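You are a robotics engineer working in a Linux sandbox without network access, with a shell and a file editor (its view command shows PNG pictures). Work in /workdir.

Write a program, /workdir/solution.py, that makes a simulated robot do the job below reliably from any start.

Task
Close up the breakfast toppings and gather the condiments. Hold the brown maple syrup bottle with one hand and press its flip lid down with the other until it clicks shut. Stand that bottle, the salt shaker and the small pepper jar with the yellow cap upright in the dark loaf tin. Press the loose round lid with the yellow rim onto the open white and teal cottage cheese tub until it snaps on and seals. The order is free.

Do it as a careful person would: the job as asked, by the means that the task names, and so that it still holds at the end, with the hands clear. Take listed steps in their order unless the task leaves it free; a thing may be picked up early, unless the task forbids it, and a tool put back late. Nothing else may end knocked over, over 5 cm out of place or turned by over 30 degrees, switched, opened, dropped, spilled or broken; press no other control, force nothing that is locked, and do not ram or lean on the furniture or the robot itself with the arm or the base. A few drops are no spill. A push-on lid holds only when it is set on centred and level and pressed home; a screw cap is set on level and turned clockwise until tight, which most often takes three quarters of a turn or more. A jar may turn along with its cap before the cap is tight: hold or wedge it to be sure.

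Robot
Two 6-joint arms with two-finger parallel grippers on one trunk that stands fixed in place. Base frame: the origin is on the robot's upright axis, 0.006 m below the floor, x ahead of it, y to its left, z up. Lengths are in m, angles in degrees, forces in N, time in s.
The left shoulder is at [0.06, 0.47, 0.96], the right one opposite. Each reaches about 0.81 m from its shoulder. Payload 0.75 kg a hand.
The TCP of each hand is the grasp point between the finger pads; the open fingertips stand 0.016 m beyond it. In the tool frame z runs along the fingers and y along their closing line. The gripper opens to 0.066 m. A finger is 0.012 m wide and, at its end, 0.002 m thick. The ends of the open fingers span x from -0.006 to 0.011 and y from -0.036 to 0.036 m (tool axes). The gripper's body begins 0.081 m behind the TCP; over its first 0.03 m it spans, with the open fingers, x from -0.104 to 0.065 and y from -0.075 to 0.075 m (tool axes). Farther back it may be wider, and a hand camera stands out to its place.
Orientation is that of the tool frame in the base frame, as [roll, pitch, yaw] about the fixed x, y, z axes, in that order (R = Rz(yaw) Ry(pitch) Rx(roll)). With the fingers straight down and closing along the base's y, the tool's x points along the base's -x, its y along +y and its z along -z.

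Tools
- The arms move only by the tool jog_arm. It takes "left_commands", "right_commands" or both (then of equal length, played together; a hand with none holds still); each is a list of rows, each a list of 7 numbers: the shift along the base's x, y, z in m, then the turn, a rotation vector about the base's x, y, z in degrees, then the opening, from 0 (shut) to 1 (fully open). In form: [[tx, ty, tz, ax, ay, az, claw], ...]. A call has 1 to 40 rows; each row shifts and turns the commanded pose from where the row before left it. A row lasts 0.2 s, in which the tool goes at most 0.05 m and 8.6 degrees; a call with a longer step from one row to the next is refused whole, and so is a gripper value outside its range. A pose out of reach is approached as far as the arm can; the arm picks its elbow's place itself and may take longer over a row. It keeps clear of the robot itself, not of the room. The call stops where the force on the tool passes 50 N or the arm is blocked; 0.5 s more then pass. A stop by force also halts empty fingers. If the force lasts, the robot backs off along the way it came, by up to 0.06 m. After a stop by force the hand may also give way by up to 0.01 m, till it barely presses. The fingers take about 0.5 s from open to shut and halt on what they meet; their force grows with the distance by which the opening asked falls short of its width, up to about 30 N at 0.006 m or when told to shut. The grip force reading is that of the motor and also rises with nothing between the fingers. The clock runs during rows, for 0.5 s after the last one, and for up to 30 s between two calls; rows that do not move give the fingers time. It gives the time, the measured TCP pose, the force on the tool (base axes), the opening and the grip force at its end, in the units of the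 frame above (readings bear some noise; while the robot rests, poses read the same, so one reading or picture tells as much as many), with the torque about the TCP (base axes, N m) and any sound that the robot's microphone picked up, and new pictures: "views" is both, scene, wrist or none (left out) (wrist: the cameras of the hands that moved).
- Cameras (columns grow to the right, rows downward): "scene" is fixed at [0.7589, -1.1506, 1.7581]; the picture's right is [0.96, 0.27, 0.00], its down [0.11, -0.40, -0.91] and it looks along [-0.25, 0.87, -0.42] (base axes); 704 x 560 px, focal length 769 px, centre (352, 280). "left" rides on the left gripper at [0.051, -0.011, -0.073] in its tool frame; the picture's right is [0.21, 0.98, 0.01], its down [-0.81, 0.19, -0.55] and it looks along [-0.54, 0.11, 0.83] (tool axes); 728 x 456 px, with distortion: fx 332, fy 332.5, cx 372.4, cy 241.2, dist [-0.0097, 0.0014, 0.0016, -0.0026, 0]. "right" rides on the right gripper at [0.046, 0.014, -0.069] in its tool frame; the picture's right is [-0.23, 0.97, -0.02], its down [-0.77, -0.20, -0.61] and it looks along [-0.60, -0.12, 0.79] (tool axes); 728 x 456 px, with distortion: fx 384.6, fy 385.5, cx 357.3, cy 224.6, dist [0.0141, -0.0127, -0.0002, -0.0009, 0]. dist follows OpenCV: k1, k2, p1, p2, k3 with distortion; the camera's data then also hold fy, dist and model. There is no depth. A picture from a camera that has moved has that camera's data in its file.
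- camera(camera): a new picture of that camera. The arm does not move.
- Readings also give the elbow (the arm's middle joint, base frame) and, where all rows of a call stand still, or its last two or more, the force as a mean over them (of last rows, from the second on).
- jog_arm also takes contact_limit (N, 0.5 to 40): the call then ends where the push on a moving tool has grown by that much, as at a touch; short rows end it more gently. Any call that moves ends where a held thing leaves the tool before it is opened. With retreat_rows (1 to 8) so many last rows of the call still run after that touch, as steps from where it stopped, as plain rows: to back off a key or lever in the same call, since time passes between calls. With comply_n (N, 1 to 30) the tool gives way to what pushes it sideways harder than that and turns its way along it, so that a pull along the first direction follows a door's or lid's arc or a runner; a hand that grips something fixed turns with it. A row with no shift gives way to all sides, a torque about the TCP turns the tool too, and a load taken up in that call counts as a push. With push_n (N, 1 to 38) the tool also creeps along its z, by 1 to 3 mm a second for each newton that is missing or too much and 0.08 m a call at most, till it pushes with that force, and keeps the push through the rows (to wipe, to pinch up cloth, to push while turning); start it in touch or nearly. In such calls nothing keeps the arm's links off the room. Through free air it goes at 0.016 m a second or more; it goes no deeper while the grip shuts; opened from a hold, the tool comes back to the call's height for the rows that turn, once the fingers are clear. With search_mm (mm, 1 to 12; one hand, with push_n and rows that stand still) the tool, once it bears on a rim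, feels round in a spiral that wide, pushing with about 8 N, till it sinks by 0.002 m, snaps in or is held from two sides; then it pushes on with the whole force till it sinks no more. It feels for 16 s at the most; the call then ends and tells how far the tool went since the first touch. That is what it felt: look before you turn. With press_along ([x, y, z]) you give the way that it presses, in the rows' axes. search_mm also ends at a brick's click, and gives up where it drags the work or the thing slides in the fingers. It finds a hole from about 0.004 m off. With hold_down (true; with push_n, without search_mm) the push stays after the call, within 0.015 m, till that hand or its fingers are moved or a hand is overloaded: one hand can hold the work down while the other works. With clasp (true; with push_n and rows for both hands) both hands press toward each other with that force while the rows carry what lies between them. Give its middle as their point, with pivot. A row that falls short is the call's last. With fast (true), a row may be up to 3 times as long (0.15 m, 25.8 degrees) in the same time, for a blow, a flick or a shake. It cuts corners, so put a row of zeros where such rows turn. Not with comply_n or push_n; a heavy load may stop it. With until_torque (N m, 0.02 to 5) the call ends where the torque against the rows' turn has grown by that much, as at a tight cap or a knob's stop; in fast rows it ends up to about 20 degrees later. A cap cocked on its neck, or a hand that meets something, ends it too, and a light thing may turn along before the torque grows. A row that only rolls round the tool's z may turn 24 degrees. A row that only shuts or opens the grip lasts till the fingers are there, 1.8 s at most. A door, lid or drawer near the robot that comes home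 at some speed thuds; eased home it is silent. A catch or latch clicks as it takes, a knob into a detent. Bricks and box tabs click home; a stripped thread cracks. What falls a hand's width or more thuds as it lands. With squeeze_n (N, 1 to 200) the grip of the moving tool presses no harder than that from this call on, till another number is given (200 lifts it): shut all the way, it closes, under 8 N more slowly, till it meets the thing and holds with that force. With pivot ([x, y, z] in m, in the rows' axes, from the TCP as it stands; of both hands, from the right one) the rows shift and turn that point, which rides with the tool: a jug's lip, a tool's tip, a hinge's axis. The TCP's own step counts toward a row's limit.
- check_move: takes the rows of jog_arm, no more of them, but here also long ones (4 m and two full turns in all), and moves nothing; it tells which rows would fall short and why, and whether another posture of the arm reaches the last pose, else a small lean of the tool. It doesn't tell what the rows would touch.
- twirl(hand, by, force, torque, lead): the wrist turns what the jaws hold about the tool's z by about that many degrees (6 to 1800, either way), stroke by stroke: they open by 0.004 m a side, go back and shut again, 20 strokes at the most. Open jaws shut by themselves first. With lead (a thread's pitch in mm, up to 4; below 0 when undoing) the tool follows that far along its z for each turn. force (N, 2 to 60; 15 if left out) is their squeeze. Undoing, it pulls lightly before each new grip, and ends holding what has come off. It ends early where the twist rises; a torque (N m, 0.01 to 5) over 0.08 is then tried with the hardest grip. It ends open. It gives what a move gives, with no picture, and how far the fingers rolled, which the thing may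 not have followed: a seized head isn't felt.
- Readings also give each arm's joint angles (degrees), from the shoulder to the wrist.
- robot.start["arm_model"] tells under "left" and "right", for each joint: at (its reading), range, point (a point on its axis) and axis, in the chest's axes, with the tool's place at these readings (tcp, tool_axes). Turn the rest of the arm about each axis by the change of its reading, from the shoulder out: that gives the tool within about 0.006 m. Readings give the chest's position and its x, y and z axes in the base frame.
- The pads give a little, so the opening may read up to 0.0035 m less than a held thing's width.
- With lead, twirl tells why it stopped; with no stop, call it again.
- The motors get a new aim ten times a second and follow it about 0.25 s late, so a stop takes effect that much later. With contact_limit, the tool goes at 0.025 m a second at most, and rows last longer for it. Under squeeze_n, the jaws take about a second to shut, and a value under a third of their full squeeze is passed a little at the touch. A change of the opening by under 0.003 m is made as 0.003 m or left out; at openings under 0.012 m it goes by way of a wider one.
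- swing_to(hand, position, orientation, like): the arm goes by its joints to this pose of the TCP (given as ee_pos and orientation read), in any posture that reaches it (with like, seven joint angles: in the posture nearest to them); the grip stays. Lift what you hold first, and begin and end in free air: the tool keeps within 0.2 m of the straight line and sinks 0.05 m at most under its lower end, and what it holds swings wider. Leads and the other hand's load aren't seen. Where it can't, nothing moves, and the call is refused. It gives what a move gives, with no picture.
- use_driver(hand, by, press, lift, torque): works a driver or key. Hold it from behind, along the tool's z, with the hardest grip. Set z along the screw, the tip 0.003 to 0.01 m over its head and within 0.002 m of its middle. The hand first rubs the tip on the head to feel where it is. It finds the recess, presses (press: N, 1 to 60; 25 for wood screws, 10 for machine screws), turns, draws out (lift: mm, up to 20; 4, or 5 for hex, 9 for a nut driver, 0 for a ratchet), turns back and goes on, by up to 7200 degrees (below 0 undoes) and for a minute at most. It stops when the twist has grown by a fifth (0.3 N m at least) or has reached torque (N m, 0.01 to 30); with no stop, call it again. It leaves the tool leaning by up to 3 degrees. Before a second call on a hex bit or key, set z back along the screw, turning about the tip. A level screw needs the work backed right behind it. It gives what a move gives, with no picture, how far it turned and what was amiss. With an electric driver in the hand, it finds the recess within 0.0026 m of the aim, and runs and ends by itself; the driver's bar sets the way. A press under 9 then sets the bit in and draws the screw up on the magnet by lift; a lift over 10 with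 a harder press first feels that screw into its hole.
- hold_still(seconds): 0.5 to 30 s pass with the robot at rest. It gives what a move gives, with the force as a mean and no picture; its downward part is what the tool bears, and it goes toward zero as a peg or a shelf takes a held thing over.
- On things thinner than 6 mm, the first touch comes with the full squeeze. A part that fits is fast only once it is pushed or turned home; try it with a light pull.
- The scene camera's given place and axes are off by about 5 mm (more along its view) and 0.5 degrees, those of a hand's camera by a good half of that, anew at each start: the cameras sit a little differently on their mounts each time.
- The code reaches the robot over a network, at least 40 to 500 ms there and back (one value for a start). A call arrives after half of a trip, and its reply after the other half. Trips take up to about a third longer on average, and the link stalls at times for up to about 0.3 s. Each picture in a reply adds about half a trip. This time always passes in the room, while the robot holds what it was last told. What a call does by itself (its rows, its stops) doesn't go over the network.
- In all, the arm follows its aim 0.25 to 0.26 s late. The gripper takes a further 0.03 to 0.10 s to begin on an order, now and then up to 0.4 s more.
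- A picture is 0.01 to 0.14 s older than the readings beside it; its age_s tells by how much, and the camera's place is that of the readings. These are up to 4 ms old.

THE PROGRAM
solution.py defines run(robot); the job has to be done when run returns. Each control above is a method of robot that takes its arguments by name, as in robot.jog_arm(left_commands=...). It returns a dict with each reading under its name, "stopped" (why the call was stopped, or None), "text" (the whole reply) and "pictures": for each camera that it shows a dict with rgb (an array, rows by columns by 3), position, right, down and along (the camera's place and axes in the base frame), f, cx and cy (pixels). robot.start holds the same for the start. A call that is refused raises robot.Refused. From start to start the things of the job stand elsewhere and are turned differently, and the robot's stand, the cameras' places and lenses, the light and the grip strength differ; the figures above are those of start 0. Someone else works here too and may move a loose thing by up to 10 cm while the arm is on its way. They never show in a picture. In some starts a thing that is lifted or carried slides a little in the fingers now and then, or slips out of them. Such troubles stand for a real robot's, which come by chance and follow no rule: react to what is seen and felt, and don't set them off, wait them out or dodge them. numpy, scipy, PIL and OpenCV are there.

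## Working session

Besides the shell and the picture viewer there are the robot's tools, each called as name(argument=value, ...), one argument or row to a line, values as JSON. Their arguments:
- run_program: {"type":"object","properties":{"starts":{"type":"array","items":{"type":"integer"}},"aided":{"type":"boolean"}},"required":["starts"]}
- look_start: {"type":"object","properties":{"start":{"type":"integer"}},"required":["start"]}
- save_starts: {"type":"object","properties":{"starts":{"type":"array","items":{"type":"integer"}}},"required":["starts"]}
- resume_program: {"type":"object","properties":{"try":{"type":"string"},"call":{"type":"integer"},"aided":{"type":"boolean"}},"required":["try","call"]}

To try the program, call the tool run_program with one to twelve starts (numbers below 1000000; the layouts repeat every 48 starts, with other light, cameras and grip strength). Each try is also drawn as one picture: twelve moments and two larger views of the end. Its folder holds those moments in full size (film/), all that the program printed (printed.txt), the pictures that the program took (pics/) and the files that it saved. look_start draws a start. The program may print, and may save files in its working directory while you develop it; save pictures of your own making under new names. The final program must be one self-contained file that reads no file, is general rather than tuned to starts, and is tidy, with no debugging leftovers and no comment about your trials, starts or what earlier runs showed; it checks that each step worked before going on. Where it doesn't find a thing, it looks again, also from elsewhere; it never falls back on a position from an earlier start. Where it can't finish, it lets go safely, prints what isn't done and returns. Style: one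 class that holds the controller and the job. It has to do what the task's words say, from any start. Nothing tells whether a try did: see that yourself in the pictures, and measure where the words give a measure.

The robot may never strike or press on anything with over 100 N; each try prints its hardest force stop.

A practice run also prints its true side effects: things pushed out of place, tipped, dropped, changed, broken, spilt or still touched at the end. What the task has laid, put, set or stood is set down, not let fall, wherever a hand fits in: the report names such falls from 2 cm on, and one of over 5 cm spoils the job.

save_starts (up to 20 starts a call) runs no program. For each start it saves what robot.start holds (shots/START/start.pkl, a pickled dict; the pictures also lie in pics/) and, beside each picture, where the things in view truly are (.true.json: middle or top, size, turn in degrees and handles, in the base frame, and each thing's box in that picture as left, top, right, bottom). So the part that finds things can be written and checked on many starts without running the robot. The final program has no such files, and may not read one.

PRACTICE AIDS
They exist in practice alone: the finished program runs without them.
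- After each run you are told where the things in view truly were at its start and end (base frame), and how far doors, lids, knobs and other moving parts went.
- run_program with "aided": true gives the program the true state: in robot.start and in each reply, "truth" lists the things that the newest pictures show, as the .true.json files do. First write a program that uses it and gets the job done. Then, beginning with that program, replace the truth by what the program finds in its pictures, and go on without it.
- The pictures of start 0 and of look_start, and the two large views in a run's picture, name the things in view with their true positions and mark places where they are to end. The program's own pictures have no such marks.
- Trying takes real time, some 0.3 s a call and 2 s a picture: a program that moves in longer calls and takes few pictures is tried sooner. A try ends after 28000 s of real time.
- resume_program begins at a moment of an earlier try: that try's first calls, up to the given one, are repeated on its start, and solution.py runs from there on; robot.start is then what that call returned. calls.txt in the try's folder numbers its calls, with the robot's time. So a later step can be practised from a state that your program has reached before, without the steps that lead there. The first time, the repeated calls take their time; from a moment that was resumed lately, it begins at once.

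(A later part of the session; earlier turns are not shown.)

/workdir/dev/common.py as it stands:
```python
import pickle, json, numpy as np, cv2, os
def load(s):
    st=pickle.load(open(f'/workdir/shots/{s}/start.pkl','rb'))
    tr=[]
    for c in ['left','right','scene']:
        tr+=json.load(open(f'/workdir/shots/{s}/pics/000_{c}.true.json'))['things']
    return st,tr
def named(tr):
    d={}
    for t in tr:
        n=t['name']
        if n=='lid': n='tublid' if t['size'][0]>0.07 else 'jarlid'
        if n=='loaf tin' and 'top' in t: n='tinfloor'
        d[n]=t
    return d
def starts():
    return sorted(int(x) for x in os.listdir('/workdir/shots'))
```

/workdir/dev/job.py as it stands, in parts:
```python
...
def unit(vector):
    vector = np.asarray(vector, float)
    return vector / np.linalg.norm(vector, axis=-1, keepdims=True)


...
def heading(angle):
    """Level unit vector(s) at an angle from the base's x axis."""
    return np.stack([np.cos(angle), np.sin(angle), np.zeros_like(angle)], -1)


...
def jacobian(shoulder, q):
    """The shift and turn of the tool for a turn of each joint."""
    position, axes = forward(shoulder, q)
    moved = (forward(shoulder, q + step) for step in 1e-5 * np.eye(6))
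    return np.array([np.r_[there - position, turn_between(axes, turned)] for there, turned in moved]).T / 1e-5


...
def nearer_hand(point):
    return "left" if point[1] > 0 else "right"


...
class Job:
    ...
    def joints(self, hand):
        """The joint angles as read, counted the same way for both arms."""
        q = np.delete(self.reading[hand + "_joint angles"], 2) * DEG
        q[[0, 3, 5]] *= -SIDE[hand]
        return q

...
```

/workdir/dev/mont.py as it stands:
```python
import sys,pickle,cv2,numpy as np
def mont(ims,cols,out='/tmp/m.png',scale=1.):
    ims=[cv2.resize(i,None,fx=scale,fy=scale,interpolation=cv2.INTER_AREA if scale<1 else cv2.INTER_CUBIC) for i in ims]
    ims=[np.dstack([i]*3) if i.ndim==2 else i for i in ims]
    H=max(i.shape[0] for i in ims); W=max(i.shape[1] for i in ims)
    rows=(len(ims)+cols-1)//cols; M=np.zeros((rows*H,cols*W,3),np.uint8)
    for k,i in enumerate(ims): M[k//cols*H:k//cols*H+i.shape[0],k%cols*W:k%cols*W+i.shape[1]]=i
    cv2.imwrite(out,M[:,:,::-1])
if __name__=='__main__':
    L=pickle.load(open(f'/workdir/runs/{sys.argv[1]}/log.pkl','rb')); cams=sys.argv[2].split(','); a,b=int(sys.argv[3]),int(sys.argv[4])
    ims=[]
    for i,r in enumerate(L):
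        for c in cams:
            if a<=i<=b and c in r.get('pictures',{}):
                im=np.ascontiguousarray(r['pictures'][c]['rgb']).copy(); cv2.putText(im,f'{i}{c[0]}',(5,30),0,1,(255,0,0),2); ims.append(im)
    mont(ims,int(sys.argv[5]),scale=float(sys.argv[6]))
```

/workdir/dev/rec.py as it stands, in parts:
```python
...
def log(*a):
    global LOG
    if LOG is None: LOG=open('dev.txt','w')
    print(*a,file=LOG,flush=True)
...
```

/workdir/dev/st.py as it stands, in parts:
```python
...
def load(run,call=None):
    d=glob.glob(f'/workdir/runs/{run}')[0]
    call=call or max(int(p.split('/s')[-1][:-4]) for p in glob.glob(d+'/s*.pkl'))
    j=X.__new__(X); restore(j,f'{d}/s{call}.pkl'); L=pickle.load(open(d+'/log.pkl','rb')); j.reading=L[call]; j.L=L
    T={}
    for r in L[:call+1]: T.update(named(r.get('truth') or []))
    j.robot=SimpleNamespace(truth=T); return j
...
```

```bash
cd /workdir && grep -c "heard: snap" runs/061_start*/dev.txt | tr '\n' ' '; grep "^PLAN" runs/061_start20/dev.txt | cut -c1-200; cut -c1-140 runs/061_start20/dev.txt | grep -v "^STATE\|flip lid" | sed -n "/STEP carry \['bottle/,\$p" | sed -n 10,44p | sed "s/\['stops so far.*//"; echo; grep "^PLAN\|^STEP\|^TROUBLE\|^LOCATED\|^NOTICED\|^LOAD" runs/061_start21/dev.txt | grep -v let_go | cut -c1-180
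```

```text
runs/061_start17/dev.txt:1 runs/061_start18/dev.txt:1 runs/061_start19/dev.txt:1 runs/061_start20/dev.txt:0 runs/061_start21/dev.txt:1 runs/061_start23/dev.txt:1 runs/061_start39/dev.txt:1 runs/061_start8/dev.txt:1 PLAN salt 3.5 l h0.068 l45 r0 c0.2 q[-51.  49.  56. -44.  50.  70.] -> l h0.068 l45 r0 c1.8 q[-27.  54.  47. -37.  48.  56.] [0.6314 0.0752 0.8303]
PLAN jar 4.3 l h0.072 l30 r0 c0.0 q[-20.  24.  94. -31.  71. 113.] -> l h0.072 l30 r0 c1.6 q[-36.  45.  56.  -6.  50.  13.] [0.5775 0.0712 0.8303]
PLAN bottle 4.8 l h0.169 l30 r0 c0.5 q[-56.  24.  76.  30.  75. -85.] -> l h0.169 l30 r0 c0.5 q[-46.  27.  71. -23.  61.  52.] [0.4019 0.0182 0.8259]
PLAN bottle 1.6 l h0.169 l60 r0 c0.2 q[-38.  22.  95. -73.  45.  99.] -> l h0.169 l60 r0 c1.1 q[-37.  47.  50.  38.  30. -44.] [0.6831 0.0878 0.8303]
PLAN bottle 2.4 l h0.169 l60 r180 c1.3 q[-36.  45.  54.  37.  28. 137.] -> l h0.169 l60 r180 c1.1 q[-37.  47.  50.  38.  30. 136.] [0.6831 0.0878 0.8303]
  #120 304.9 grasp/line/settle l3 [0.3966, 0.0166, 0.976] F[-12.2, 10.9, 1.3] w0.0548 0.1  
  #121 306.3 pick_up/grasp/set_fingers l3 [0.3969, 0.0159, 0.976] F[-9.0, 9.4, 1.8] w0.0344 24.2  
  #122 307.7 attempt/carry/line l4 [0.3971, 0.0159, 0.9903] F[-1.3, -1.3, -14.2] w0.0344 23.9  
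      TRUE maple flavor bottle [0.399, 0.019, 0.921] by [-2.  1. 14.] tilt 2 yaw 180.0 
  #123 315.0 carry/set_down/go l32 [0.6662, 0.0782, 1.0852] F[-26.7, 22.4, -10.7] w0.0344 24.4  
      TRUE maple flavor bottle [0.672, 0.083, 1.006] by [273.  64.  85.] tilt 2 yaw -107.0 
  #124 315.7 check_load/check_load/take_pictures l1 [0.6666, 0.0779, 1.0851] F[-28.5, 23.7, -12.0] w0.0344 23.9  
LOAD bottle SLID [-0.5 -0.6 -4.1] [ 0.4 -0.3 -0.1] fit 0.51 vs true [3.4 2.7 2.9] 2 2
  #125 317.8 carry/set_down/line l4 [0.6745, 0.0769, 1.0734] F[-29.4, 24.6, -12.1] w0.0344 23.3  
      TRUE maple flavor bottle [0.679, 0.083, 0.994] by [  7.   1. -12.] tilt 0 yaw -106.0 
  #126 319.2 carry/set_down/line l9 [0.676, 0.0757, 1.0105] F[-24.3, 19.6, -9.9] w0.0344 23.8 stopped in row 5 (left hand): the force on the
      TRUE maple flavor bottle [0.677, 0.085, 0.931] by [ -2.   2. -63.] tilt 3 yaw -106.0 
TROUBLE RuntimeError('a move fell short: stopped in row 5 (left hand): the force on the tool passed its limit at 50 N (the readings are from
STEP let_go ['right']
  #127 320.0 attempt/let_go/relax r1 [0.2698, -0.4622, 1.2445] F[-9.0, 1.7, -17.4] w0.0 18.6  
      TRUE maple flavor bottle [0.677, 0.084, 0.933] by [ 0. -1.  2.] tilt 3 yaw -106.0 
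STEP let_go ['left']
  #128 320.8 attempt/let_go/relax l1 [0.676, 0.0748, 1.0194] F[-20.9, 17.0, -11.1] w0.0344 24.1  
      TRUE maple flavor bottle [0.678, 0.084, 0.94] by [1. 0. 7.] tilt 2 yaw -106.0 
  #129 322.0 attempt/let_go/set_fingers l3 [0.6761, 0.0745, 1.0227] F[-23.9, 19.5, -11.6] w0.0344 24.0  
      TRUE maple flavor bottle [0.678, 0.083, 0.943] by [ 0. -1.  3.] tilt 2 yaw -106.0 
STEP set_down []
  #130 323.4 attempt/set_down/go l35 [0.6709, 0.0787, 1.0032] F[-20.4, 16.6, -7.4] w0.0342 23.7 stopped in row 3 (left hand): the force on t
      TRUE maple flavor bottle [0.675, 0.088, 0.924] by [ -3.   5. -19.] tilt 1 yaw -106.0 
      TRUE salt shaker [0.628, 0.075, 0.872] by [-2.  0.  0.] tilt 0 yaw -35.0 
TROUBLE RuntimeError('a move fell short: stopped in row 3 (left hand): the force on the tool passed its limit at 50 N (the readings are from
  #131 324.5 attempt/let_go/set_fingers l3 [0.6713, 0.0785, 1.0037] F[-14.4, 12.3, -4.3] w0.0342 24.3  
  #132 326.3 attempt/attempt/let_go l4 [0.6735, 0.0786, 0.99] F[24.1, -20.2, 6.1] w0.0342 23.6 stopped in row 4 (left hand): the force on th
      TRUE maple flavor bottle [0.677, 0.088, 0.911] by [  2.   1. -13.] tilt 1 yaw -106.0 
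  #133 327.7 let_go/release/set_fingers l3 [0.6719, 0.0777, 0.9788] F[25.4, -20.8, 2.7] w0.066 0.0  
  #134 329.4 let_go/release/line l6 [0.6351, 0.089, 1.0108] F[25.9, -21.1, 0.6] w0.066 0.0  
STEP locate ['bottle']
  #135 331.0 look_at/park/go r5 [0.2719, -0.4628, 1.2267] F[10.7, -0.5, 16.1] w0.0 18.5  
  #136 335.5 locate/look_at/go l19 [0.564, 0.1097, 1.0457] F[-16.7, 9.9, -5.1] w0.066 0.1  
  #137 336.2 locate/look_at/take_pictures l1 [0.564, 0.1097, 1.0457] F[-16.8, 10.2, -4.4] w0.066 0.0  

STEP take_stock []
STEP carry ['salt']
PLAN salt 3.2 l h0.068 l60 r0 c0.1 q[ -74.   21.   93.   67.   65. -104.] -> l h0.068 l60 r0 c2.8 q[-28.  56.  29.  39.  46. -47.] [0.7529 0.2151 0.9257]
LOAD salt same vs true [-1.8 -1.1 -0.3] 2 2
TROUBLE RuntimeError('a move is out of reach')
STEP set_down []
LOAD salt same vs true [-2.3 -0.2 -1. ] 1 1
LOCATED salt [0.3629 0.0479 0.9207] yaw0 tilt0.0 fit0.47/0.51 s3.0 shift [ 1.7 -2.5  0. ]
STEP carry ['salt']
PLAN salt 3.8 l h0.068 l60 r0 c0.4 q[ -74.   21.   92.   67.   65. -104.] -> l h0.068 l60 r0 c3.1 q[-28.  56.  29.  39.  46. -47.] [0.7529 0.2151 0.9257]
LOAD salt same vs true [-3.3  0.1  0.3] 1 1
TROUBLE RuntimeError('a move is out of reach')
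STEP set_down []
LOAD salt same vs true [-4.3  0.9 -0.6] 0 1
LOCATED salt [0.3646 0.0468 0.9207] yaw0 tilt0.0 fit0.47/0.51 s3.0 shift [ 1.7 -1.1  0. ]
STEP carry ['salt']
PLAN salt 4.1 l h0.068 l45 r0 c0.1 q[-70.  21.  84.  48.  65. -87.] -> l h0.068 l45 r0 c1.8 q[-24.  40.  50.   9.  45. -12.] [0.6934 0.2106 0.9257]
LOAD salt same vs true [-0.6 -1.4 -0.8] 1 0
LOCATED salt [0.6939 0.2109 0.9257] yaw4 tilt0.0 fit0.44/0.51 s3.0 shift [0.5 0.3 0. ]
STEP carry ['jar']
PLAN jar 6.2 l h0.072 l45 r0 c0.1 q[ -63.    8.  103.   49.   71. -101.] -> l h0.072 l45 r0 c0.8 q[-33.  32.  64.  34.  50. -51.] [0.6338 0.2061 0.9257]
LOAD jar same vs true [ 0.3 -1.3  2.5] 1 1
LOCATED jar [0.6286 0.2064 0.9257] yaw4 tilt0.0 fit0.63/0.60 s3.0 shift [-5.3  0.3  0. ]
STEP shut_bottle []
PLAN bottle 8.5 r h0.1 l60 r0 c4.3 q[46. 37. 61.  3. 22. -3.] -> r h0.1 l60 r0 c1.4 q[ 71.  19.  90. -67.  47.  89.] [0.3779 0.0063 0.9207]
LOAD bottle same vs true [-3.8  0.1  0.2] 1 1
LOCATED bottle [0.3805 0.0064 0.9207] yaw19 tilt0.0 fit0.67/0.58 s2.9 shift [2.6 0.2 0. ]
STEP shut_bottle []
STEP carry ['bottle']
PLAN bottle 4.6 l h0.169 l75 r0 c0.3 q[-37.  18.  88. -82.  58. 100.] -> l h0.169 l75 r0 c3.5 q[-15.  46.  39. -41.  26.  42.] [0.7649 0.216  0.9257]
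LOAD bottle same vs true [-1.7 -0.3 -0.7] 1 2
LOCATED bottle [0.7682 0.2157 0.9257] yaw82 tilt0.0 fit0.58/0.58 s2.9 shift [ 3.3 -0.3  0. ]
STEP lay_lid []
LOCATED lid [ 0.3539 -0.2698  0.9207] yaw0 tilt0.0 fit0.80/0.81 s3.0 shift [-1.9 -0.7  0. ]
STEP lay_lid []
STEP seal_tub []
STEP seal_tub []
STEP seal_tub []
STEP review []
STEP locate ['salt']
TROUBLE RuntimeError('the salt is not to be seen')
STEP locate ['salt']
TROUBLE RuntimeError('the salt is not to be seen')
```

```bash
cd /workdir/dev; export OMP_NUM_THREADS=1; python - <<'EOF'
from st import *
import common
out=[]
for s in range(48):
    st,tr=common.load(s); T=named(tr); t=T.get('loaf tin') or T.get('tinfloor')
    if not t: out.append((0,s,'none')); continue
    c=np.array(t.get('centre') or t.get('top')); z=T['dairy tub']['foot_top_z'][0]; sh=SHOULDER[nearer_hand(c)][0]; a=heading(t['yaw']*DEG); d=(c-sh)*[1,1,0]
    a*=np.sign(a@d); out.append((round(float(np.linalg.norm(d+.048*z/.928*a)),3),s,round(z,2),round(float(np.arccos(a@unit(d))/DEG))))
print(sorted(out)[::-1][:26], sorted(out)[:6])
# friction per start
for d in sorted(glob.glob('/workdir/runs/06[01]_*')+glob.glob('/workdir/runs/058_*')):
    L=pickle.load(open(d+'/log.pkl','rb')); j=Job(SimpleNamespace(start=L[0])); o=[]
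    for h in HANDS:
        taus=[]
        for r in L[1:22]:
            j.reading=r; taus.append(jacobian(SHOULDER[h],j.joints(h)).T@np.r_[r[h+'_contact_force'],r[h+'_moment']])
        t=np.percentile(np.abs(taus),85,axis=0); o.append((t[:3].round(1),round(t[2]+t[1]/2,1)))
    print(d[-11:],*o)
EOF
```

```text
[(0.722, 35, 0.81, 3), (0.721, 20, 0.83, 49), (0.718, 39, 0.92, 1), (0.715, 11, 0.91, 48), (0.713, 23, 0.8, 31), (0.71, 42, 0.9, 28), (0.707, 24, 0.91, 6), (0.684, 25, 0.83, 43), (0.675, 0, 0.93, 19), (0.674, 40, 0.8, 45), (0.671, 12, 0.81, 50), (0.668, 10, 0.88, 48), (0.665, 32, 0.79, 87), (0.665, 19, 0.83, 25), (0.662, 26, 0.79, 65), (0.655, 44, 0.82, 85), (0.654, 46, 0.82, 6), (0.653, 43, 0.81, 27), (0.651, 41, 0.89, 60), (0.649, 16, 0.8, 24), (0.648, 18, 0.83, 29), (0.648, 14, 0.79, 71), (0.641, 45, 0.8, 71), (0.638, 17, 0.9, 18), (0.636, 9, 0.9, 9), (0.632, 7, 0.9, 6)] [(0, 1, 'none'), (0, 2, 'none'), (0, 3, 'none'), (0, 6, 'none'), (0, 8, 'none'), (0, 21, 'none')]
/058_start0 (array([1. , 2. , 5.3]), 6.3) (array([0.8, 1.9, 5.1]), 6.0)
058_start11 (array([1. , 1.6, 4.3]), 5.1) (array([1.3, 1.9, 4. ]), 5.0)
058_start27 (array([1.3, 2.1, 5.2]), 6.2) (array([1.3, 2.4, 5.1]), 6.3)
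/058_start3 (array([1.3, 2.2, 5.5]), 6.6) (array([1.3, 2.1, 5. ]), 6.1)
/058_start4 (array([0.8, 2.4, 5.4]), 6.6) (array([1.4, 2.7, 6.3]), 7.7)
/058_start9 (array([0.9, 2.7, 5.2]), 6.5) (array([1.5, 2.1, 5. ]), 6.0)
060_start10 (array([1.6, 2.9, 5.4]), 6.9) (array([1.1, 2.6, 6. ]), 7.4)
060_start15 (array([1.6, 2.1, 5.2]), 6.2) (array([1.3, 1.9, 4.8]), 5.7)
060_start16 (array([0.9, 2.1, 4.9]), 5.9) (array([1.2, 1.9, 4.8]), 5.7)
060_start17 (array([1.3, 1.9, 4.3]), 5.3) (array([1. , 2.2, 5.5]), 6.6)
060_start27 (array([1.2, 2.6, 5.8]), 7.1) (array([1.4, 2.7, 6.2]), 7.5)
/060_start5 (array([1.4, 1.9, 5.2]), 6.2) (array([1.4, 3.1, 6.4]), 8.0)
/060_start6 (array([1.1, 1.9, 5.3]), 6.2) (array([1.4, 2.2, 5.7]), 6.8)
/060_start8 (array([1.3, 2.2, 5.6]), 6.7) (array([1.2, 1.8, 4.1]), 5.1)
061_start17 (array([1.1, 2.1, 5.1]), 6.2) (array([1.2, 2.2, 5. ]), 6.1)
061_start18 (array([1.3, 2.2, 5. ]), 6.1) (array([1.4, 2.4, 4.6]), 5.8)
061_start19 (array([1.2, 2.1, 4.6]), 5.7) (array([1.4, 2. , 5. ]), 6.0)
061_start20 (array([1.2, 2.5, 5.8]), 7.0) (array([1. , 3. , 6.7]), 8.1)
061_start21 (array([1. , 2.5, 5.5]), 6.8) (array([1.2, 1.6, 4.3]), 5.1)
061_start23 (array([1.4, 2.5, 5.2]), 6.4) (array([1.4, 2.8, 6.6]), 7.9)
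061_start39 (array([1. , 2.4, 4.5]), 5.7) (array([1.3, 1.9, 4.4]), 5.3)
/061_start8 (array([1.3, 2.2, 5.3]), 6.4) (array([0.9, 1.7, 5. ]), 5.8)
```

```bash
cd /workdir/dev; wc -l parts/*.py job.py; cat parts/00_head.py parts/10_motion.py
```

```text
   185 parts/00_head.py
   109 parts/10_motion.py
    39 parts/15_body.py
   188 parts/20_calib.py
    94 parts/30_map.py
   272 parts/40_things.py
   284 parts/50_plan.py
   272 parts/60_carry.py
    97 parts/70_flap.py
   336 parts/80_lid.py
   107 parts/90_job.py
  1952 job.py
  3935 total
"""Shut the syrup bottle and the cheese tub, and gather the condiments in the loaf tin.

The hand cameras first survey the counter. Its speckled top ties all pictures together, which
gives the counter's height and the errors of the joints and cameras. Things are found by fitting
their outlines to the pictures, and every move is planned against what has been found.
"""
from contextlib import contextmanager
from functools import cache, partial
from itertools import combinations, permutations, product
from types import SimpleNamespace

import cv2
import numpy as np
from scipy import ndimage
from scipy.spatial.distance import cdist
from scipy.spatial.transform import Rotation

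HANDS = ("left", "right")
OTHER = {"left": "right", "right": "left"}
SIDE = {"left": 1.0, "right": -1.0}
UP = np.array([0.0, 0.0, 1.0])
DEG = np.pi / 180

# The arms. Joints run from the waist to the wrist's roll.
SHOULDER = {hand: (np.array([0.06, 0.47 * SIDE[hand], 0.96]), np.eye(3)) for hand in HANDS}
UPPER_ARM, FOREARM, HAND, ELBOW_SET = 0.30585, 0.3, 0.1997, 11.23 * DEG
JOINT_LOW = np.array([-150, -95, 22, -168, -99, -168]) * DEG
JOINT_HIGH = np.array([150, 65, 165, 168, 121, 168]) * DEG
JOINT_PLAY = np.array([0, 0.85, 0.36, 0, 0, 0]) * DEG
JOINT_SAG = np.array([0, -0.9, -0.3, 0, 0, 0]) * DEG
OPENING, FINGERTIP = 0.066, 0.016

# Unknowns of the calibration with their expected sizes. Each arm has six joint offsets, the sag
# of three joints, the shift and tilt of its foot, and the shift and turn of its camera. The scene
# camera's shift and turn and the counter's height follow.
ARM_SPREAD = np.r_[np.array([1, 0.7, 1, 3, 3, 3, 0.3, 0.3, 0.2]) * DEG, [0.003] * 3, [0.3 * DEG] * 2,
                   [0.0025] * 3, [0.2 * DEG] * 3]
SPREAD = np.r_[ARM_SPREAD, ARM_SPREAD, [0.007] * 3, [0.5 * DEG] * 3, 0.1]
UNKNOWNS = {"left": slice(0, 20), "right": slice(20, 40), "scene": slice(40, 46)}
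USUAL_COUNTER = 0.86
#CONSTANTS

def require(condition, trouble):
    if not condition:
        raise RuntimeError(trouble)


def first(option):
    return option[0]


def unit(vector):
    vector = np.asarray(vector, float)
    return vector / np.linalg.norm(vector, axis=-1, keepdims=True)


def wrap(angle):
    return (angle + np.pi) % (2 * np.pi) - np.pi


def heading(angle):
    """Level unit vector(s) at an angle from the base's x axis."""
    return np.stack([np.cos(angle), np.sin(angle), np.zeros_like(angle)], -1)


def bearing(vector):
    return np.arctan2(vector[..., 1], vector[..., 0])


def rot_y(angle):
    c, s = np.cos(angle), np.sin(angle)
    return np.array([[c, 0, s], [0, 1.0, 0], [-s, 0, c]])


def rot_z(angle):
    c, s = np.cos(angle), np.sin(angle)
    return np.array([[c, -s, 0], [s, c, 0], [0, 0, 1.0]])


def rotation(vector):
    return cv2.Rodrigues(np.asarray(vector, float))[0]


def turn_between(start, end):
    return Rotation.from_matrix(end @ start.T).as_rotvec()


def righting(axis):
    """The shortest turn that sets an axis upright."""
    return np.cross(axis, UP) / np.sinc(np.arccos(min(axis[2], 1.0)) / np.pi)


def tool_axes(yaw, lean, roll=0.0):
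    """Fingers down, leant forward towards the heading `yaw`, then rolled about themselves."""
    return rot_z(yaw) @ rot_y(np.pi - lean) @ rot_z(roll)


def elbow(shoulder, q):
    return shoulder[0] + UPPER_ARM * shoulder[1] @ rot_z(q[0]) @ rot_y(q[1] + ELBOW_SET)[:, 2]


def forward(shoulder, q):
    """Position and axes of the tool at the joint angles q."""
    forearm = shoulder[1] @ rot_z(q[0]) @ rot_y(q[1] + q[2])
    axes = forearm @ rot_z(q[3]) @ rot_y(q[4]) @ rot_z(q[5])
    return elbow(shoulder, q) + FOREARM * forearm[:, 2] + HAND * axes[:, 2], axes


def jacobian(shoulder, q):
    """The shift and turn of the tool for a turn of each joint."""
    position, axes = forward(shoulder, q)
    moved = (forward(shoulder, q + step) for step in 1e-5 * np.eye(6))
    return np.array([np.r_[there - position, turn_between(axes, turned)] for there, turned in moved]).T / 1e-5


def inverse(shoulder, position, axes, bend=1):
    """Joint angles for a tool pose with the wrist bent to the side `bend`, or None."""
    wrist = (position - HAND * axes[:, 2] - shoulder[0]) @ shoulder[1]
    cosine = (wrist @ wrist - UPPER_ARM**2 - FOREARM**2) / (2 * UPPER_ARM * FOREARM)
    if abs(cosine) > 1:
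        return None
    fold = np.arccos(cosine)
    lift = np.arctan2(np.hypot(*wrist[:2]), wrist[2]) - np.arctan2(
        FOREARM * np.sin(fold), UPPER_ARM + FOREARM * cosine)
    m = (shoulder[1] @ rot_z(bearing(wrist)) @ rot_y(lift + fold)).T @ axes
    s = np.sign(bend)
    q = np.array([bearing(wrist), lift - ELBOW_SET, fold + ELBOW_SET,
                  np.arctan2(s * m[1, 2], s * m[0, 2]), s * np.arccos(min(m[2, 2], 1.0)),
                  np.arctan2(s * m[2, 1], -s * m[2, 0])])
    return q if (q > JOINT_LOW).all() and (q < JOINT_HIGH).all() else None


def project(view, points):
    """Pixels (column, row) of points of the base frame; far outside for what is out of sight."""
    local = (points - view.position) @ view.axes
    depth = np.maximum(local[..., 2], 1e-4)
    x, y = np.clip(local[..., 0] / depth, -1.7, 1.7), np.clip(local[..., 1] / depth, -1.2, 1.2)
    k1, k2, p1, p2, k3 = view.distortion
    r = x * x + y * y
    radial = 1 + r * (k1 + r * (k2 + r * k3))
    return np.stack([x * radial + 2 * p1 * x * y + p2 * (r + 2 * x * x),
                     y * radial + p1 * (r + 2 * y * y) + 2 * p2 * x * y],
                    -1) * view.lens.diagonal()[:2] + view.lens[:2, 2]


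def rays(view, pixels):
    """Unit directions in the base frame along which pixels look."""
    pixels = np.asarray(pixels, float).reshape(-1, 1, 2)
    flat = cv2.undistortPoints(pixels, view.lens, view.distortion).reshape(-1, 2)
    return unit(np.c_[flat, np.ones(len(flat))]) @ view.axes.T


def on_level(origin, directions, height):
    """Where rays meet a level plane."""
    return origin + directions * (height - origin[..., 2:]) / directions[..., 2:]


def level_grid(low, high, step, height):
    x, y = np.meshgrid(np.arange(low[0], high[0], step), np.arange(low[1], high[1], step),
                       indexing="ij")
    return np.stack([x, y, np.full_like(x, height)], -1)


def sample(image, pixels):
    """The image at a two-dimensional array of pixels; zero outside."""
    return cv2.remap(image, pixels.astype(np.float32), None, cv2.INTER_LINEAR)

#FUNCTIONS

class Job:
    """The controller of both arms and the job that they do."""

    def __init__(self, robot):
        self.robot = robot
        self.reading = robot.start
        self.heard = ""
        self.aim = {hand: self.joints(hand) for hand in HANDS}
        self.play = {hand: np.zeros(6) for hand in HANDS}
        self.crept = set()
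        self.opening = {hand: min(robot.start[hand + "_width"], OPENING) for hand in HANDS}
        self.errors = np.zeros(len(SPREAD))
        self.shoulder = dict(SHOULDER)
        self.views = []
        self.ties = []
#INIT

    # ---------------------------------------------------------------- moving the arms

    def joints(self, hand):
        """The joint angles as read, counted the same way for both arms."""
        q = np.delete(self.reading[hand + "_joint angles"], 2) * DEG
        q[[0, 3, 5]] *= -SIDE[hand]
        return q

    def posture(self, hand):
        """The true joint angles."""
        q = self.joints(hand)
        return q + self.joint_errors(hand, q)

    def pose(self, hand):
        return forward(self.shoulder[hand], self.posture(hand))

    def rows_for(self, hand, path, sag):
        """Rows that lead through true postures, allowing for the joints' sag and sticking."""
        last = self.posture(hand)
        sag = self.aim[hand] - self.joints(hand) - self.play[hand] if sag is None else sag
        rows = []
        for q in path:
            moving = np.abs(q - last) > 0.08 * DEG
            self.play[hand] = np.where(moving, np.sign(q - last) * JOINT_PLAY, self.play[hand])
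            last = np.where(moving, q, last)
            aim = q - self.joint_errors(hand, q) + sag + self.play[hand]
            here, here_axes = forward(SHOULDER[hand], self.aim[hand])
            there, there_axes = forward(SHOULDER[hand], aim)
            step = np.r_[there - here, turn_between(here_axes, there_axes) / DEG]
            parts = 1 + int(max(np.linalg.norm(step[:3]) / 0.049, np.linalg.norm(step[3:]) / 8.4))
            rows += [[*map(float, step / parts), float(self.opening[hand] / OPENING)]] * parts
            self.aim[hand] = aim
        return rows

    def follow(self, paths, rest=0, sag=None, **options):
        """Play paths of postures, one for each hand that moves. True if they ran to their end."""
        rows = {hand: self.rows_for(hand, path, sag) for hand, path in paths.items()}
        count = max(max(map(len, rows.values())) + rest, 1)
        for hand, own in rows.items():
            own += [[0.0] * 6 + [float(self.opening[hand] / OPENING)]] * (count - len(own))
        for done in range(0, count, 40):
            commands = {hand + "_commands": own[done:done + 40] for hand, own in rows.items()}
            self.reading = self.robot.jog_arm(**commands, **options)
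            self.heard += self.reading["text"].partition("heard:")[2].partition("\n")[0]
            if self.reading["stopped"] or "out of reach" in self.reading["text"]:
                for hand in paths:
                    self.aim[hand], self.play[hand] = self.joints(hand), np.zeros(6)
                return False
        return True

    def recover_aim(self, hand):
        """Estimate the arm's aim anew, if it has crept during a push."""
        if hand in self.crept:
            self.crept.remove(hand)
            self.aim[hand] = self.joints(hand) + JOINT_SAG + self.play[hand]

    def relax(self, hand):
        """Take back whatever push the arm exerts."""
        self.recover_aim(hand)
        self.play[hand] = np.zeros(6)
        self.follow({hand: [self.posture(hand)]}, sag=JOINT_SAG)

    def joint_path(self, hand, start, end, step=0.04):
        """Postures evenly spaced in the joints, at most `step` of tool travel apart."""
        poses = [forward(self.shoulder[hand], q) for q in np.linspace(start, end, 9)]
        travel = max(max(np.linalg.norm(b[0] - a[0]), 0.32 * np.linalg.norm(turn_between(a[1], b[1])))
                     for a, b in zip(poses, poses[1:]))
        return list(np.linspace(start, end, 2 + int(8 * travel / step))[1:])

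    def straight_path(self, hand, start, position, axes=None, step=0.02):
        """Postures along a straight line of the tool, or None where the arm cannot follow it."""
        here, here_axes = forward(self.shoulder[hand], start)
        turn = np.zeros(3) if axes is None else turn_between(here_axes, axes)
        count = 1 + int(max(np.linalg.norm(position - here), 0.2 * np.linalg.norm(turn)) / step)
        path = [start]
        for part in np.arange(1, count + 1) / count:
            q = inverse(self.shoulder[hand], here + part * (position - here), rotation(part * turn) @ here_axes, start[4])
            if q is None or np.abs(q - path[-1]).max() > 30 * DEG:
                return None
            path.append(q)
        return path[1:]

    def nudge(self, hand, position, axes, tolerance):
        """A step to a pose close by, sparing the big joints, which stick the most. Empty if the tool is there."""
        q, (here, here_axes), weights = self.posture(hand), self.pose(hand), np.repeat([1, 0.04], 3)
        miss = weights * np.r_[position - here, turn_between(here_axes, axes)]
        if np.linalg.norm(miss) < tolerance:
            return []
        slopes = weights[:, None] * jacobian(self.shoulder[hand], q)
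        for used in ([0, 3, 4, 5], [0, 2, 3, 4, 5], [0, 1, 2, 3, 4, 5]):
            change = np.linalg.lstsq(slopes[:, used], miss, rcond=0.02)[0]
            if np.linalg.norm(miss - slopes[:, used] @ change) < 0.7 * tolerance:
                break
        q[used] += change
        return [q]

    def settle(self, hand, goal, tolerance):
        position, axes = forward(self.shoulder[hand], goal)
        for _ in range(3):
            require(np.linalg.norm(position - self.pose(hand)[0]) < 0.01 + 5 * tolerance, "the hand is held back")
            path = self.nudge(hand, position, axes, tolerance)
            if path:
                self.move(hand, path, rest=2)

    def set_fingers(self, hand, opening, rest=3, **options):
        self.opening[hand] = float(np.clip(opening, 0, OPENING))
        self.follow({hand: []}, rest, **options)
        return self.reading[hand + "_width"]
```

```bash
cd /workdir/dev; cat parts/50_plan.py
```

```text
#CONSTANTS

# The top of the trunk's platform, its front and its half width.
PLATFORM_TOP, PLATFORM_FRONT, PLATFORM_SIDE = 0.833, 0.18, 0.6

# The tilts at which things that have fallen come to rest: lying, or leaning on something.
FALLEN = {"salt": (93, 60, 30), "jar": (90, 60, 30), "bottle": (90, 65, 45, 25)}
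#FUNCTIONS

def outside(*distances):
    """The distance to a box, given the distances beyond its faces along each axis."""
    distances = np.array(distances)
    return np.sqrt((np.maximum(distances, 0)**2).sum(0)) + np.minimum(distances.max(0), 0)


def distance_to(thing, points):
    x, y, z = np.moveaxis((points - thing.position) @ thing.axes / thing.size, -1, 0)
    length, width, height = SIZES[thing.name]
    if thing.name == "tin":
        wall = outside(np.abs(x) - length + 0.03, np.abs(y) - width + 0.03) - 0.03
        inner = np.interp(z, (0.005, height), (0.024, 0.009))
        return thing.size[0] * outside(np.maximum(wall, -inner - wall), z - height)
    if thing.name == "bottle":
        length, width = (np.interp(z, (0.108, 0.157), (half, 0.02)) for half in (length, width))
    return thing.size[0] * outside(np.hypot(np.maximum(np.abs(x) - length + width, 0), y) - width,
                                   np.abs(z - height / 2) - height / 2)


def distance_to_flap(bottle, points):
    centre, axes = flap_pose(bottle, bottle.flap)
    x, y, z = np.moveaxis((points - centre) @ axes, -1, 0)
    return outside(np.hypot(x, y) - 0.022, np.abs(z) - 0.005)


def skin(thing):
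    """Points spread over a thing."""
    return thing.position + mesh(thing)[0][:, ::5].reshape(-1, 3) * thing.size @ thing.axes.T


def carried(thing, pose):
    """A thing that is given in the tool frame, in the base frame."""
    return changed(thing, position=pose[0] + pose[1] @ thing.position, axes=pose[1] @ thing.axes)


def in_tool(thing, pose):
    return changed(thing, position=(thing.position - pose[0]) @ pose[1], axes=pose[1].T @ thing.axes)


def nearer_hand(point):
    return "left" if point[1] > 0 else "right"


def strain(path):
    """A cost for postures near the joints' limits or with a straight wrist."""
    low = np.where(np.arange(6) == 4, 22 * DEG, JOINT_LOW)
    return 2 * np.exp(-np.minimum(path - low, JOINT_HIGH - path) / DEG / [5, 5, 10, 5, 7, 5]).sum(-1)


def squeeze(gap, scale=0.008):
    """A cost for passing close to something."""
    return 4 * np.exp(np.minimum(-gap / scale, 20))

#INIT
        self.load = dict.fromkeys(HANDS)
        self.clutter_gaps = {}
        self.doubts = set()
#BODY

    # ---------------------------------------------------------------- planning moves

    def map_obstacles(self):
        """Keep the distances to what stands on the counter besides the things of the job."""
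        grid = level_grid(MAP_LOW, MAP_HIGH, CELL, self.counter)
        foreign = self.over_counter(grid, 0.015)
        for thing in self.things.values():
            foreign &= ~ndimage.binary_fill_holes(distance_to(thing, grid) < 0.035)
        for low, high in ((0.02, 0.04), (0.05, 0.07), (0.08, CLUTTER_HEIGHT)):
            taken = ndimage.binary_opening(foreign & (self.clutter > low), np.ones((5, 5)))
            self.clutter_gaps[high] = np.float32(CELL * ndimage.distance_transform_edt(~taken) - 0.015)

    @contextmanager
    def supposing(self, name, thing):
        """Plan as if a thing stood elsewhere, or were gone."""
        known = self.things
        self.things = {key: value for key, value in {**known, name: thing}.items() if value}
        try:
            yield
        finally:
            self.things = known

    def crowding(self, hand, path, opening, load=None, touch=(), other=None, scale=0.008):
        """For each posture, a cost for how near the arm and its load come to anything.

        The fingers may meet what `touch` names. `other` holds the balls of the other arm.
        """
        balls = np.array([self.arm_balls(hand, q, width)[:-4] for q, width in zip(path, np.broadcast_to(opening, len(path)))])
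        if load:
            points = np.array([skin(carried(load, forward(self.shoulder[hand], q))) for q in path])
            balls = np.concatenate([balls, np.pad(points, ((0, 0), (0, 0), (0, 1)))], 1)
        points, radii = balls[..., :3], balls[..., 3]
        x, y, z = np.moveaxis(points, -1, 0)
        gaps = {name: distance_to(thing, points) for name, thing in self.things.items()}
        if "bottle" in self.things and self.things["bottle"].flap > 30 * DEG:
            gaps["flap"] = distance_to_flap(self.things["bottle"], points)
        gaps["counter"] = outside(self.edge - points @ self.inward, z - self.counter)
        gaps["platform"] = outside(x - PLATFORM_FRONT, np.abs(y) - PLATFORM_SIDE, z - PLATFORM_TOP)
        gaps["head"] = np.hypot(x + 0.19, y) - 0.1
        if other is not None:
            gaps["arm"] = (cdist(other[:, :3], points.reshape(-1, 3)) - other[:, 3:]).min(0).reshape(x.shape)
        for name in set(touch) & set(gaps):
            gaps[name][:, :2 * len(FINGER)] = 1
        clutter = np.min([outside(on_map(layer, points), z - self.counter - height)
                          for height, layer in self.clutter_gaps.items()], 0)
        return (squeeze((np.min(list(gaps.values()), 0) - radii).min(1), scale)
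                + np.clip(2 - (clutter - radii).min(1) / 0.01, 0, 4))

    def trace(self, hand, poses):
        """The postures for a row of tool poses, or None unless the arm passes smoothly through them."""
        path = []
        for position, axes in poses:
            q = inverse(self.shoulder[hand], position, axes)
            if q is None or q[4] < 15 * DEG or (path and np.abs(q - path[-1]).max() > 50 * DEG):
                return None
            path.append(q)

    def balls(self, hand):
        return self.arm_balls(hand, self.posture(hand), self.reading[hand + "_width"])

    def way_cost(self, hand, path):
        """The cost of a free move: its length, its nearness to things, a load that tilts or leaves the counter."""
        load, path = self.load[hand], np.array(path)
        cost = self.crowding(hand, path, max(self.opening[hand], self.reading[hand + "_width"]), load,
                             other=self.balls(OTHER[hand]), scale=0.012)
        cost = cost + 10 * np.maximum(cost - 3, 0) + 0.2 * strain(path)
        if load:
            positions, frames = map(np.array, zip(*(forward(self.shoulder[hand], q) for q in path)))
            cost += np.interp(positions @ self.inward - self.edge, (-0.03, 0.05), (0.4, 0))
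            if load.name != "lid":
                cost += (np.linalg.norm(frames @ self.pose(hand)[1][2] - UP, axis=1) / 0.45)**4
        return (cost + 0.05).sum()

    def kept_upright(self, hand, path):
        """A path with the wrist turned, as far as it can be, so that the load does not tilt."""
        upright, poses = self.pose(hand)[1][2], [forward(self.shoulder[hand], q) for q in path]
        for part in (1, 0.7, 0.4):
            level = [rotation(part * righting(axes @ upright)) @ axes for _, axes in poses]
            traced = self.trace(hand, [(position + HAND * (new - old)[:, 2], new)
                                       for (position, old), new in zip(poses, level)])
            if traced is not None and np.abs(traced - path)[[0, -1]].max() < 20 * DEG:
                return list(traced)
        return path

    def go(self, hand, goal):
        """Move freely to a posture: up and in as far as needed, across, and down again."""
        self.recover_aim(hand)
        start, step = self.posture(hand), 0.025 if self.load[hand] else 0.04
        ends = []
        for q in (start, goal):
            position = forward(self.shoulder[hand], q)[0]
            paths = (self.straight_path(hand, q, position + rise * UP - back * heading(q[0]), step=0.025)
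                     for rise, back in product((0, 0.05, 0.1, 0.16, 0.24), (0, 0.07, 0.15)) if rise or back)
            ends.append([(self.way_cost(hand, path), path) for path in ([q], *paths) if path])
        best, route = np.inf, None
        for (leave, out), (arrive, back) in sorted(product(*ends), key=lambda pair: pair[0][0] + pair[1][0]):
            if leave + arrive < best:
                across = self.joint_path(hand, out[-1], back[-1], step)
                if self.load[hand] and self.load[hand].name != "lid":
                    across = self.kept_upright(hand, across)
                if leave + arrive + 0.05 * len(across) < best:
                    cost = leave + arrive + self.way_cost(hand, across)
                    if cost < best:
                        best, route = cost, out + across + back[::-1] + [goal]
        require(best < 80, "no free way for the arm")
        self.move(hand, route, rest=1)

    def move(self, hand, path, **options):
        """Follow a path to its end. A thing that leaves the fingers stops it only if it is a load."""
        require(path, "a move is out of reach")
        for _ in range(3):
            if self.follow({hand: path}, **options):
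                return
            reason = self.reading["stopped"] or "out of reach"
            require(not self.load[hand] and "left the tool" in reason, f"a move fell short: {reason}")
            gaps = np.abs(np.array(path) - self.posture(hand)).max(1)
            if gaps[-1] < 2 * DEG:
                return
            path = path[gaps.argmin():]

    def line(self, hand, position, axes=None, step=0.015, tolerance=None):
        """Move the tool in a straight line."""
        path = self.straight_path(hand, self.posture(hand), position, axes, step)
        self.move(hand, path, rest=2 if tolerance else 0)
        if tolerance:
            self.settle(hand, path[-1], tolerance)

    def rise(self, hand, height, tolerance=None):
        """Raise the tool, drawing it in where it cannot go straight up."""
        q, position = self.posture(hand), self.pose(hand)[0]
        goals = [position + height * UP - back * heading(q[0]) for back in (0, 0.015, 0.03, 0.06)]
        goal = next((goal for goal in goals if self.straight_path(hand, q, goal)), goals[-1])
        self.line(hand, goal, tolerance=tolerance)

    def park(self, hand):
        home = inverse(SHOULDER[hand], SHOULDER[hand][0] + [0.22, 0, 0.27], tool_axes(0, 10 * DEG))
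        if np.abs(self.posture(hand) - home).max() > 5 * DEG:
            self.go(hand, home)

    # ---------------------------------------------------------------- looking again

    def viewpoints(self, hand, target, distance, count):
        """Postures from which a hand's camera sees a point from different sides, with their costs."""
        options, radial = [], bearing(target - SHOULDER[hand][0])
        sight = unit([0, 0, 0.03] - self.mount[hand])
        for turn, lean, roll, far in self.random.uniform((-1.3, 0, -2.8, 0), (1.3, 1.2, 2.8, 1), (400, 4)):
            axes = tool_axes(radial + turn, lean, roll)
            path = self.trace(hand, [(target - axes @ (self.mount[hand] + (distance + 0.4 * far**3) * sight), axes)])
            if path is not None:
                slant = np.arccos(-(axes @ sight)[2])
                options.append((6 * far**3 + (abs(slant - 0.55) / 0.35)**3, path[0], axes @ sight))
        if not options:
            return []
        costs, postures, sights = map(np.array, zip(*options))
        costs += strain(postures) + self.crowding(hand, postures, OPENING, scale=0.03)**3
        chosen, q = [], self.posture(hand)
        for _ in range(count):
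            best = (costs + 0.3 * np.abs(postures - q).max(1)).argmin()
            q = postures[best]
            chosen.append((costs[best], q))
            costs += 3 * np.maximum(1 - np.linalg.norm(sights - sights[best], axis=1) / 0.8, 0)
        return [option for option in chosen if option[0] < 15]

    def look_at(self, target, distance=0.25, count=2, hand=None):
        """Picture a point from several sides."""
        hand = hand or nearer_hand(target)
        views = []
        self.park(OTHER[hand])
        self.opening[hand] = OPENING
        for _, q in self.viewpoints(hand, target, distance, count):
            self.go(hand, q)
            views += self.take_pictures([hand], scene=not views)
        return views

    def search_near(self, thing, views, radius):
        """Search for a thing round the place where it is thought to be."""
        grid = level_grid(MAP_LOW, MAP_HIGH, CELL, middle(thing)[2])
        solid = self.over_counter(grid) | (np.abs(grid[..., :2]) < (PLATFORM_FRONT, PLATFORM_SIDE)).all(2)
        return self.search(thing, views, solid & (np.linalg.norm(grid - middle(thing), axis=2) < radius))

    def notice(self, views):
        """Follow things that the pictures show to have moved. Tells whether there are any."""
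        noticed = False
        for name, thing in self.things.items():
            here = self.fit_resting(thing, views)
            if here.sight > 0.5 and here.fit < 0.6 * thing.usual:
                found = self.search_near(thing, self.unhidden(views, thing), 0.12)
                before = self.judge(found, [view for view in self.views[:3] if view.camera == "scene"])
                if (found.fit > max(0.7 * thing.usual, here.fit + 0.15, before.fit + 0.12)
                        and np.linalg.norm(found.position - thing.position) > 0.008):
                    self.things[name], noticed = found, True
                    self.doubts.add(name)
        return noticed

    def locate(self, name, hand=None):
        """Find a thing anew from near by. If it is not there, look farther round and for it lying."""
        self.doubts.discard(name)
        thing, views = self.things[name], []
        guesses = [thing]
        for radius, distance, count in ((0.03, 0.24, 2), (0.15, 0.3, 3), (0.33, 0.38, 3)):
            views += self.look_at(middle(thing), distance, count, hand)
            found = max((self.search_near(guess, views, radius) for guess in guesses), key=fit_of)
            if found.fit > (0.6 if self.in_tin(found) else 0.75) * thing.usual:
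                if name in FALLEN and tilt(found) > 0.2:
                    found = self.refine(found, views, [0.002] * 3, [0.05] * 3, np.geomspace(0.003, 0.001, 12))
                self.things[name] = self.find_flap(found, views) if found.flap else found
                self.notice(views)
                return
            foot = np.r_[middle(thing)[:2], self.support(name, middle(thing))]
            guesses = [changed(thing, position=foot + thing.size[0] * SIZES[name][1] * np.sin(angle * DEG) * UP
                               - SIZES[name][2] / 2 * np.sin(angle * DEG) * heading(np.pi / 2), axes=rotation([-angle * DEG, 0, 0]))
                       for angle in (0, *FALLEN.get(name, ()))]
            if name == "lid":
                guesses = [changed(guesses[0], upturned=upturned) for upturned in (False, True)]
        raise RuntimeError(f"the {name} is not to be seen")
```

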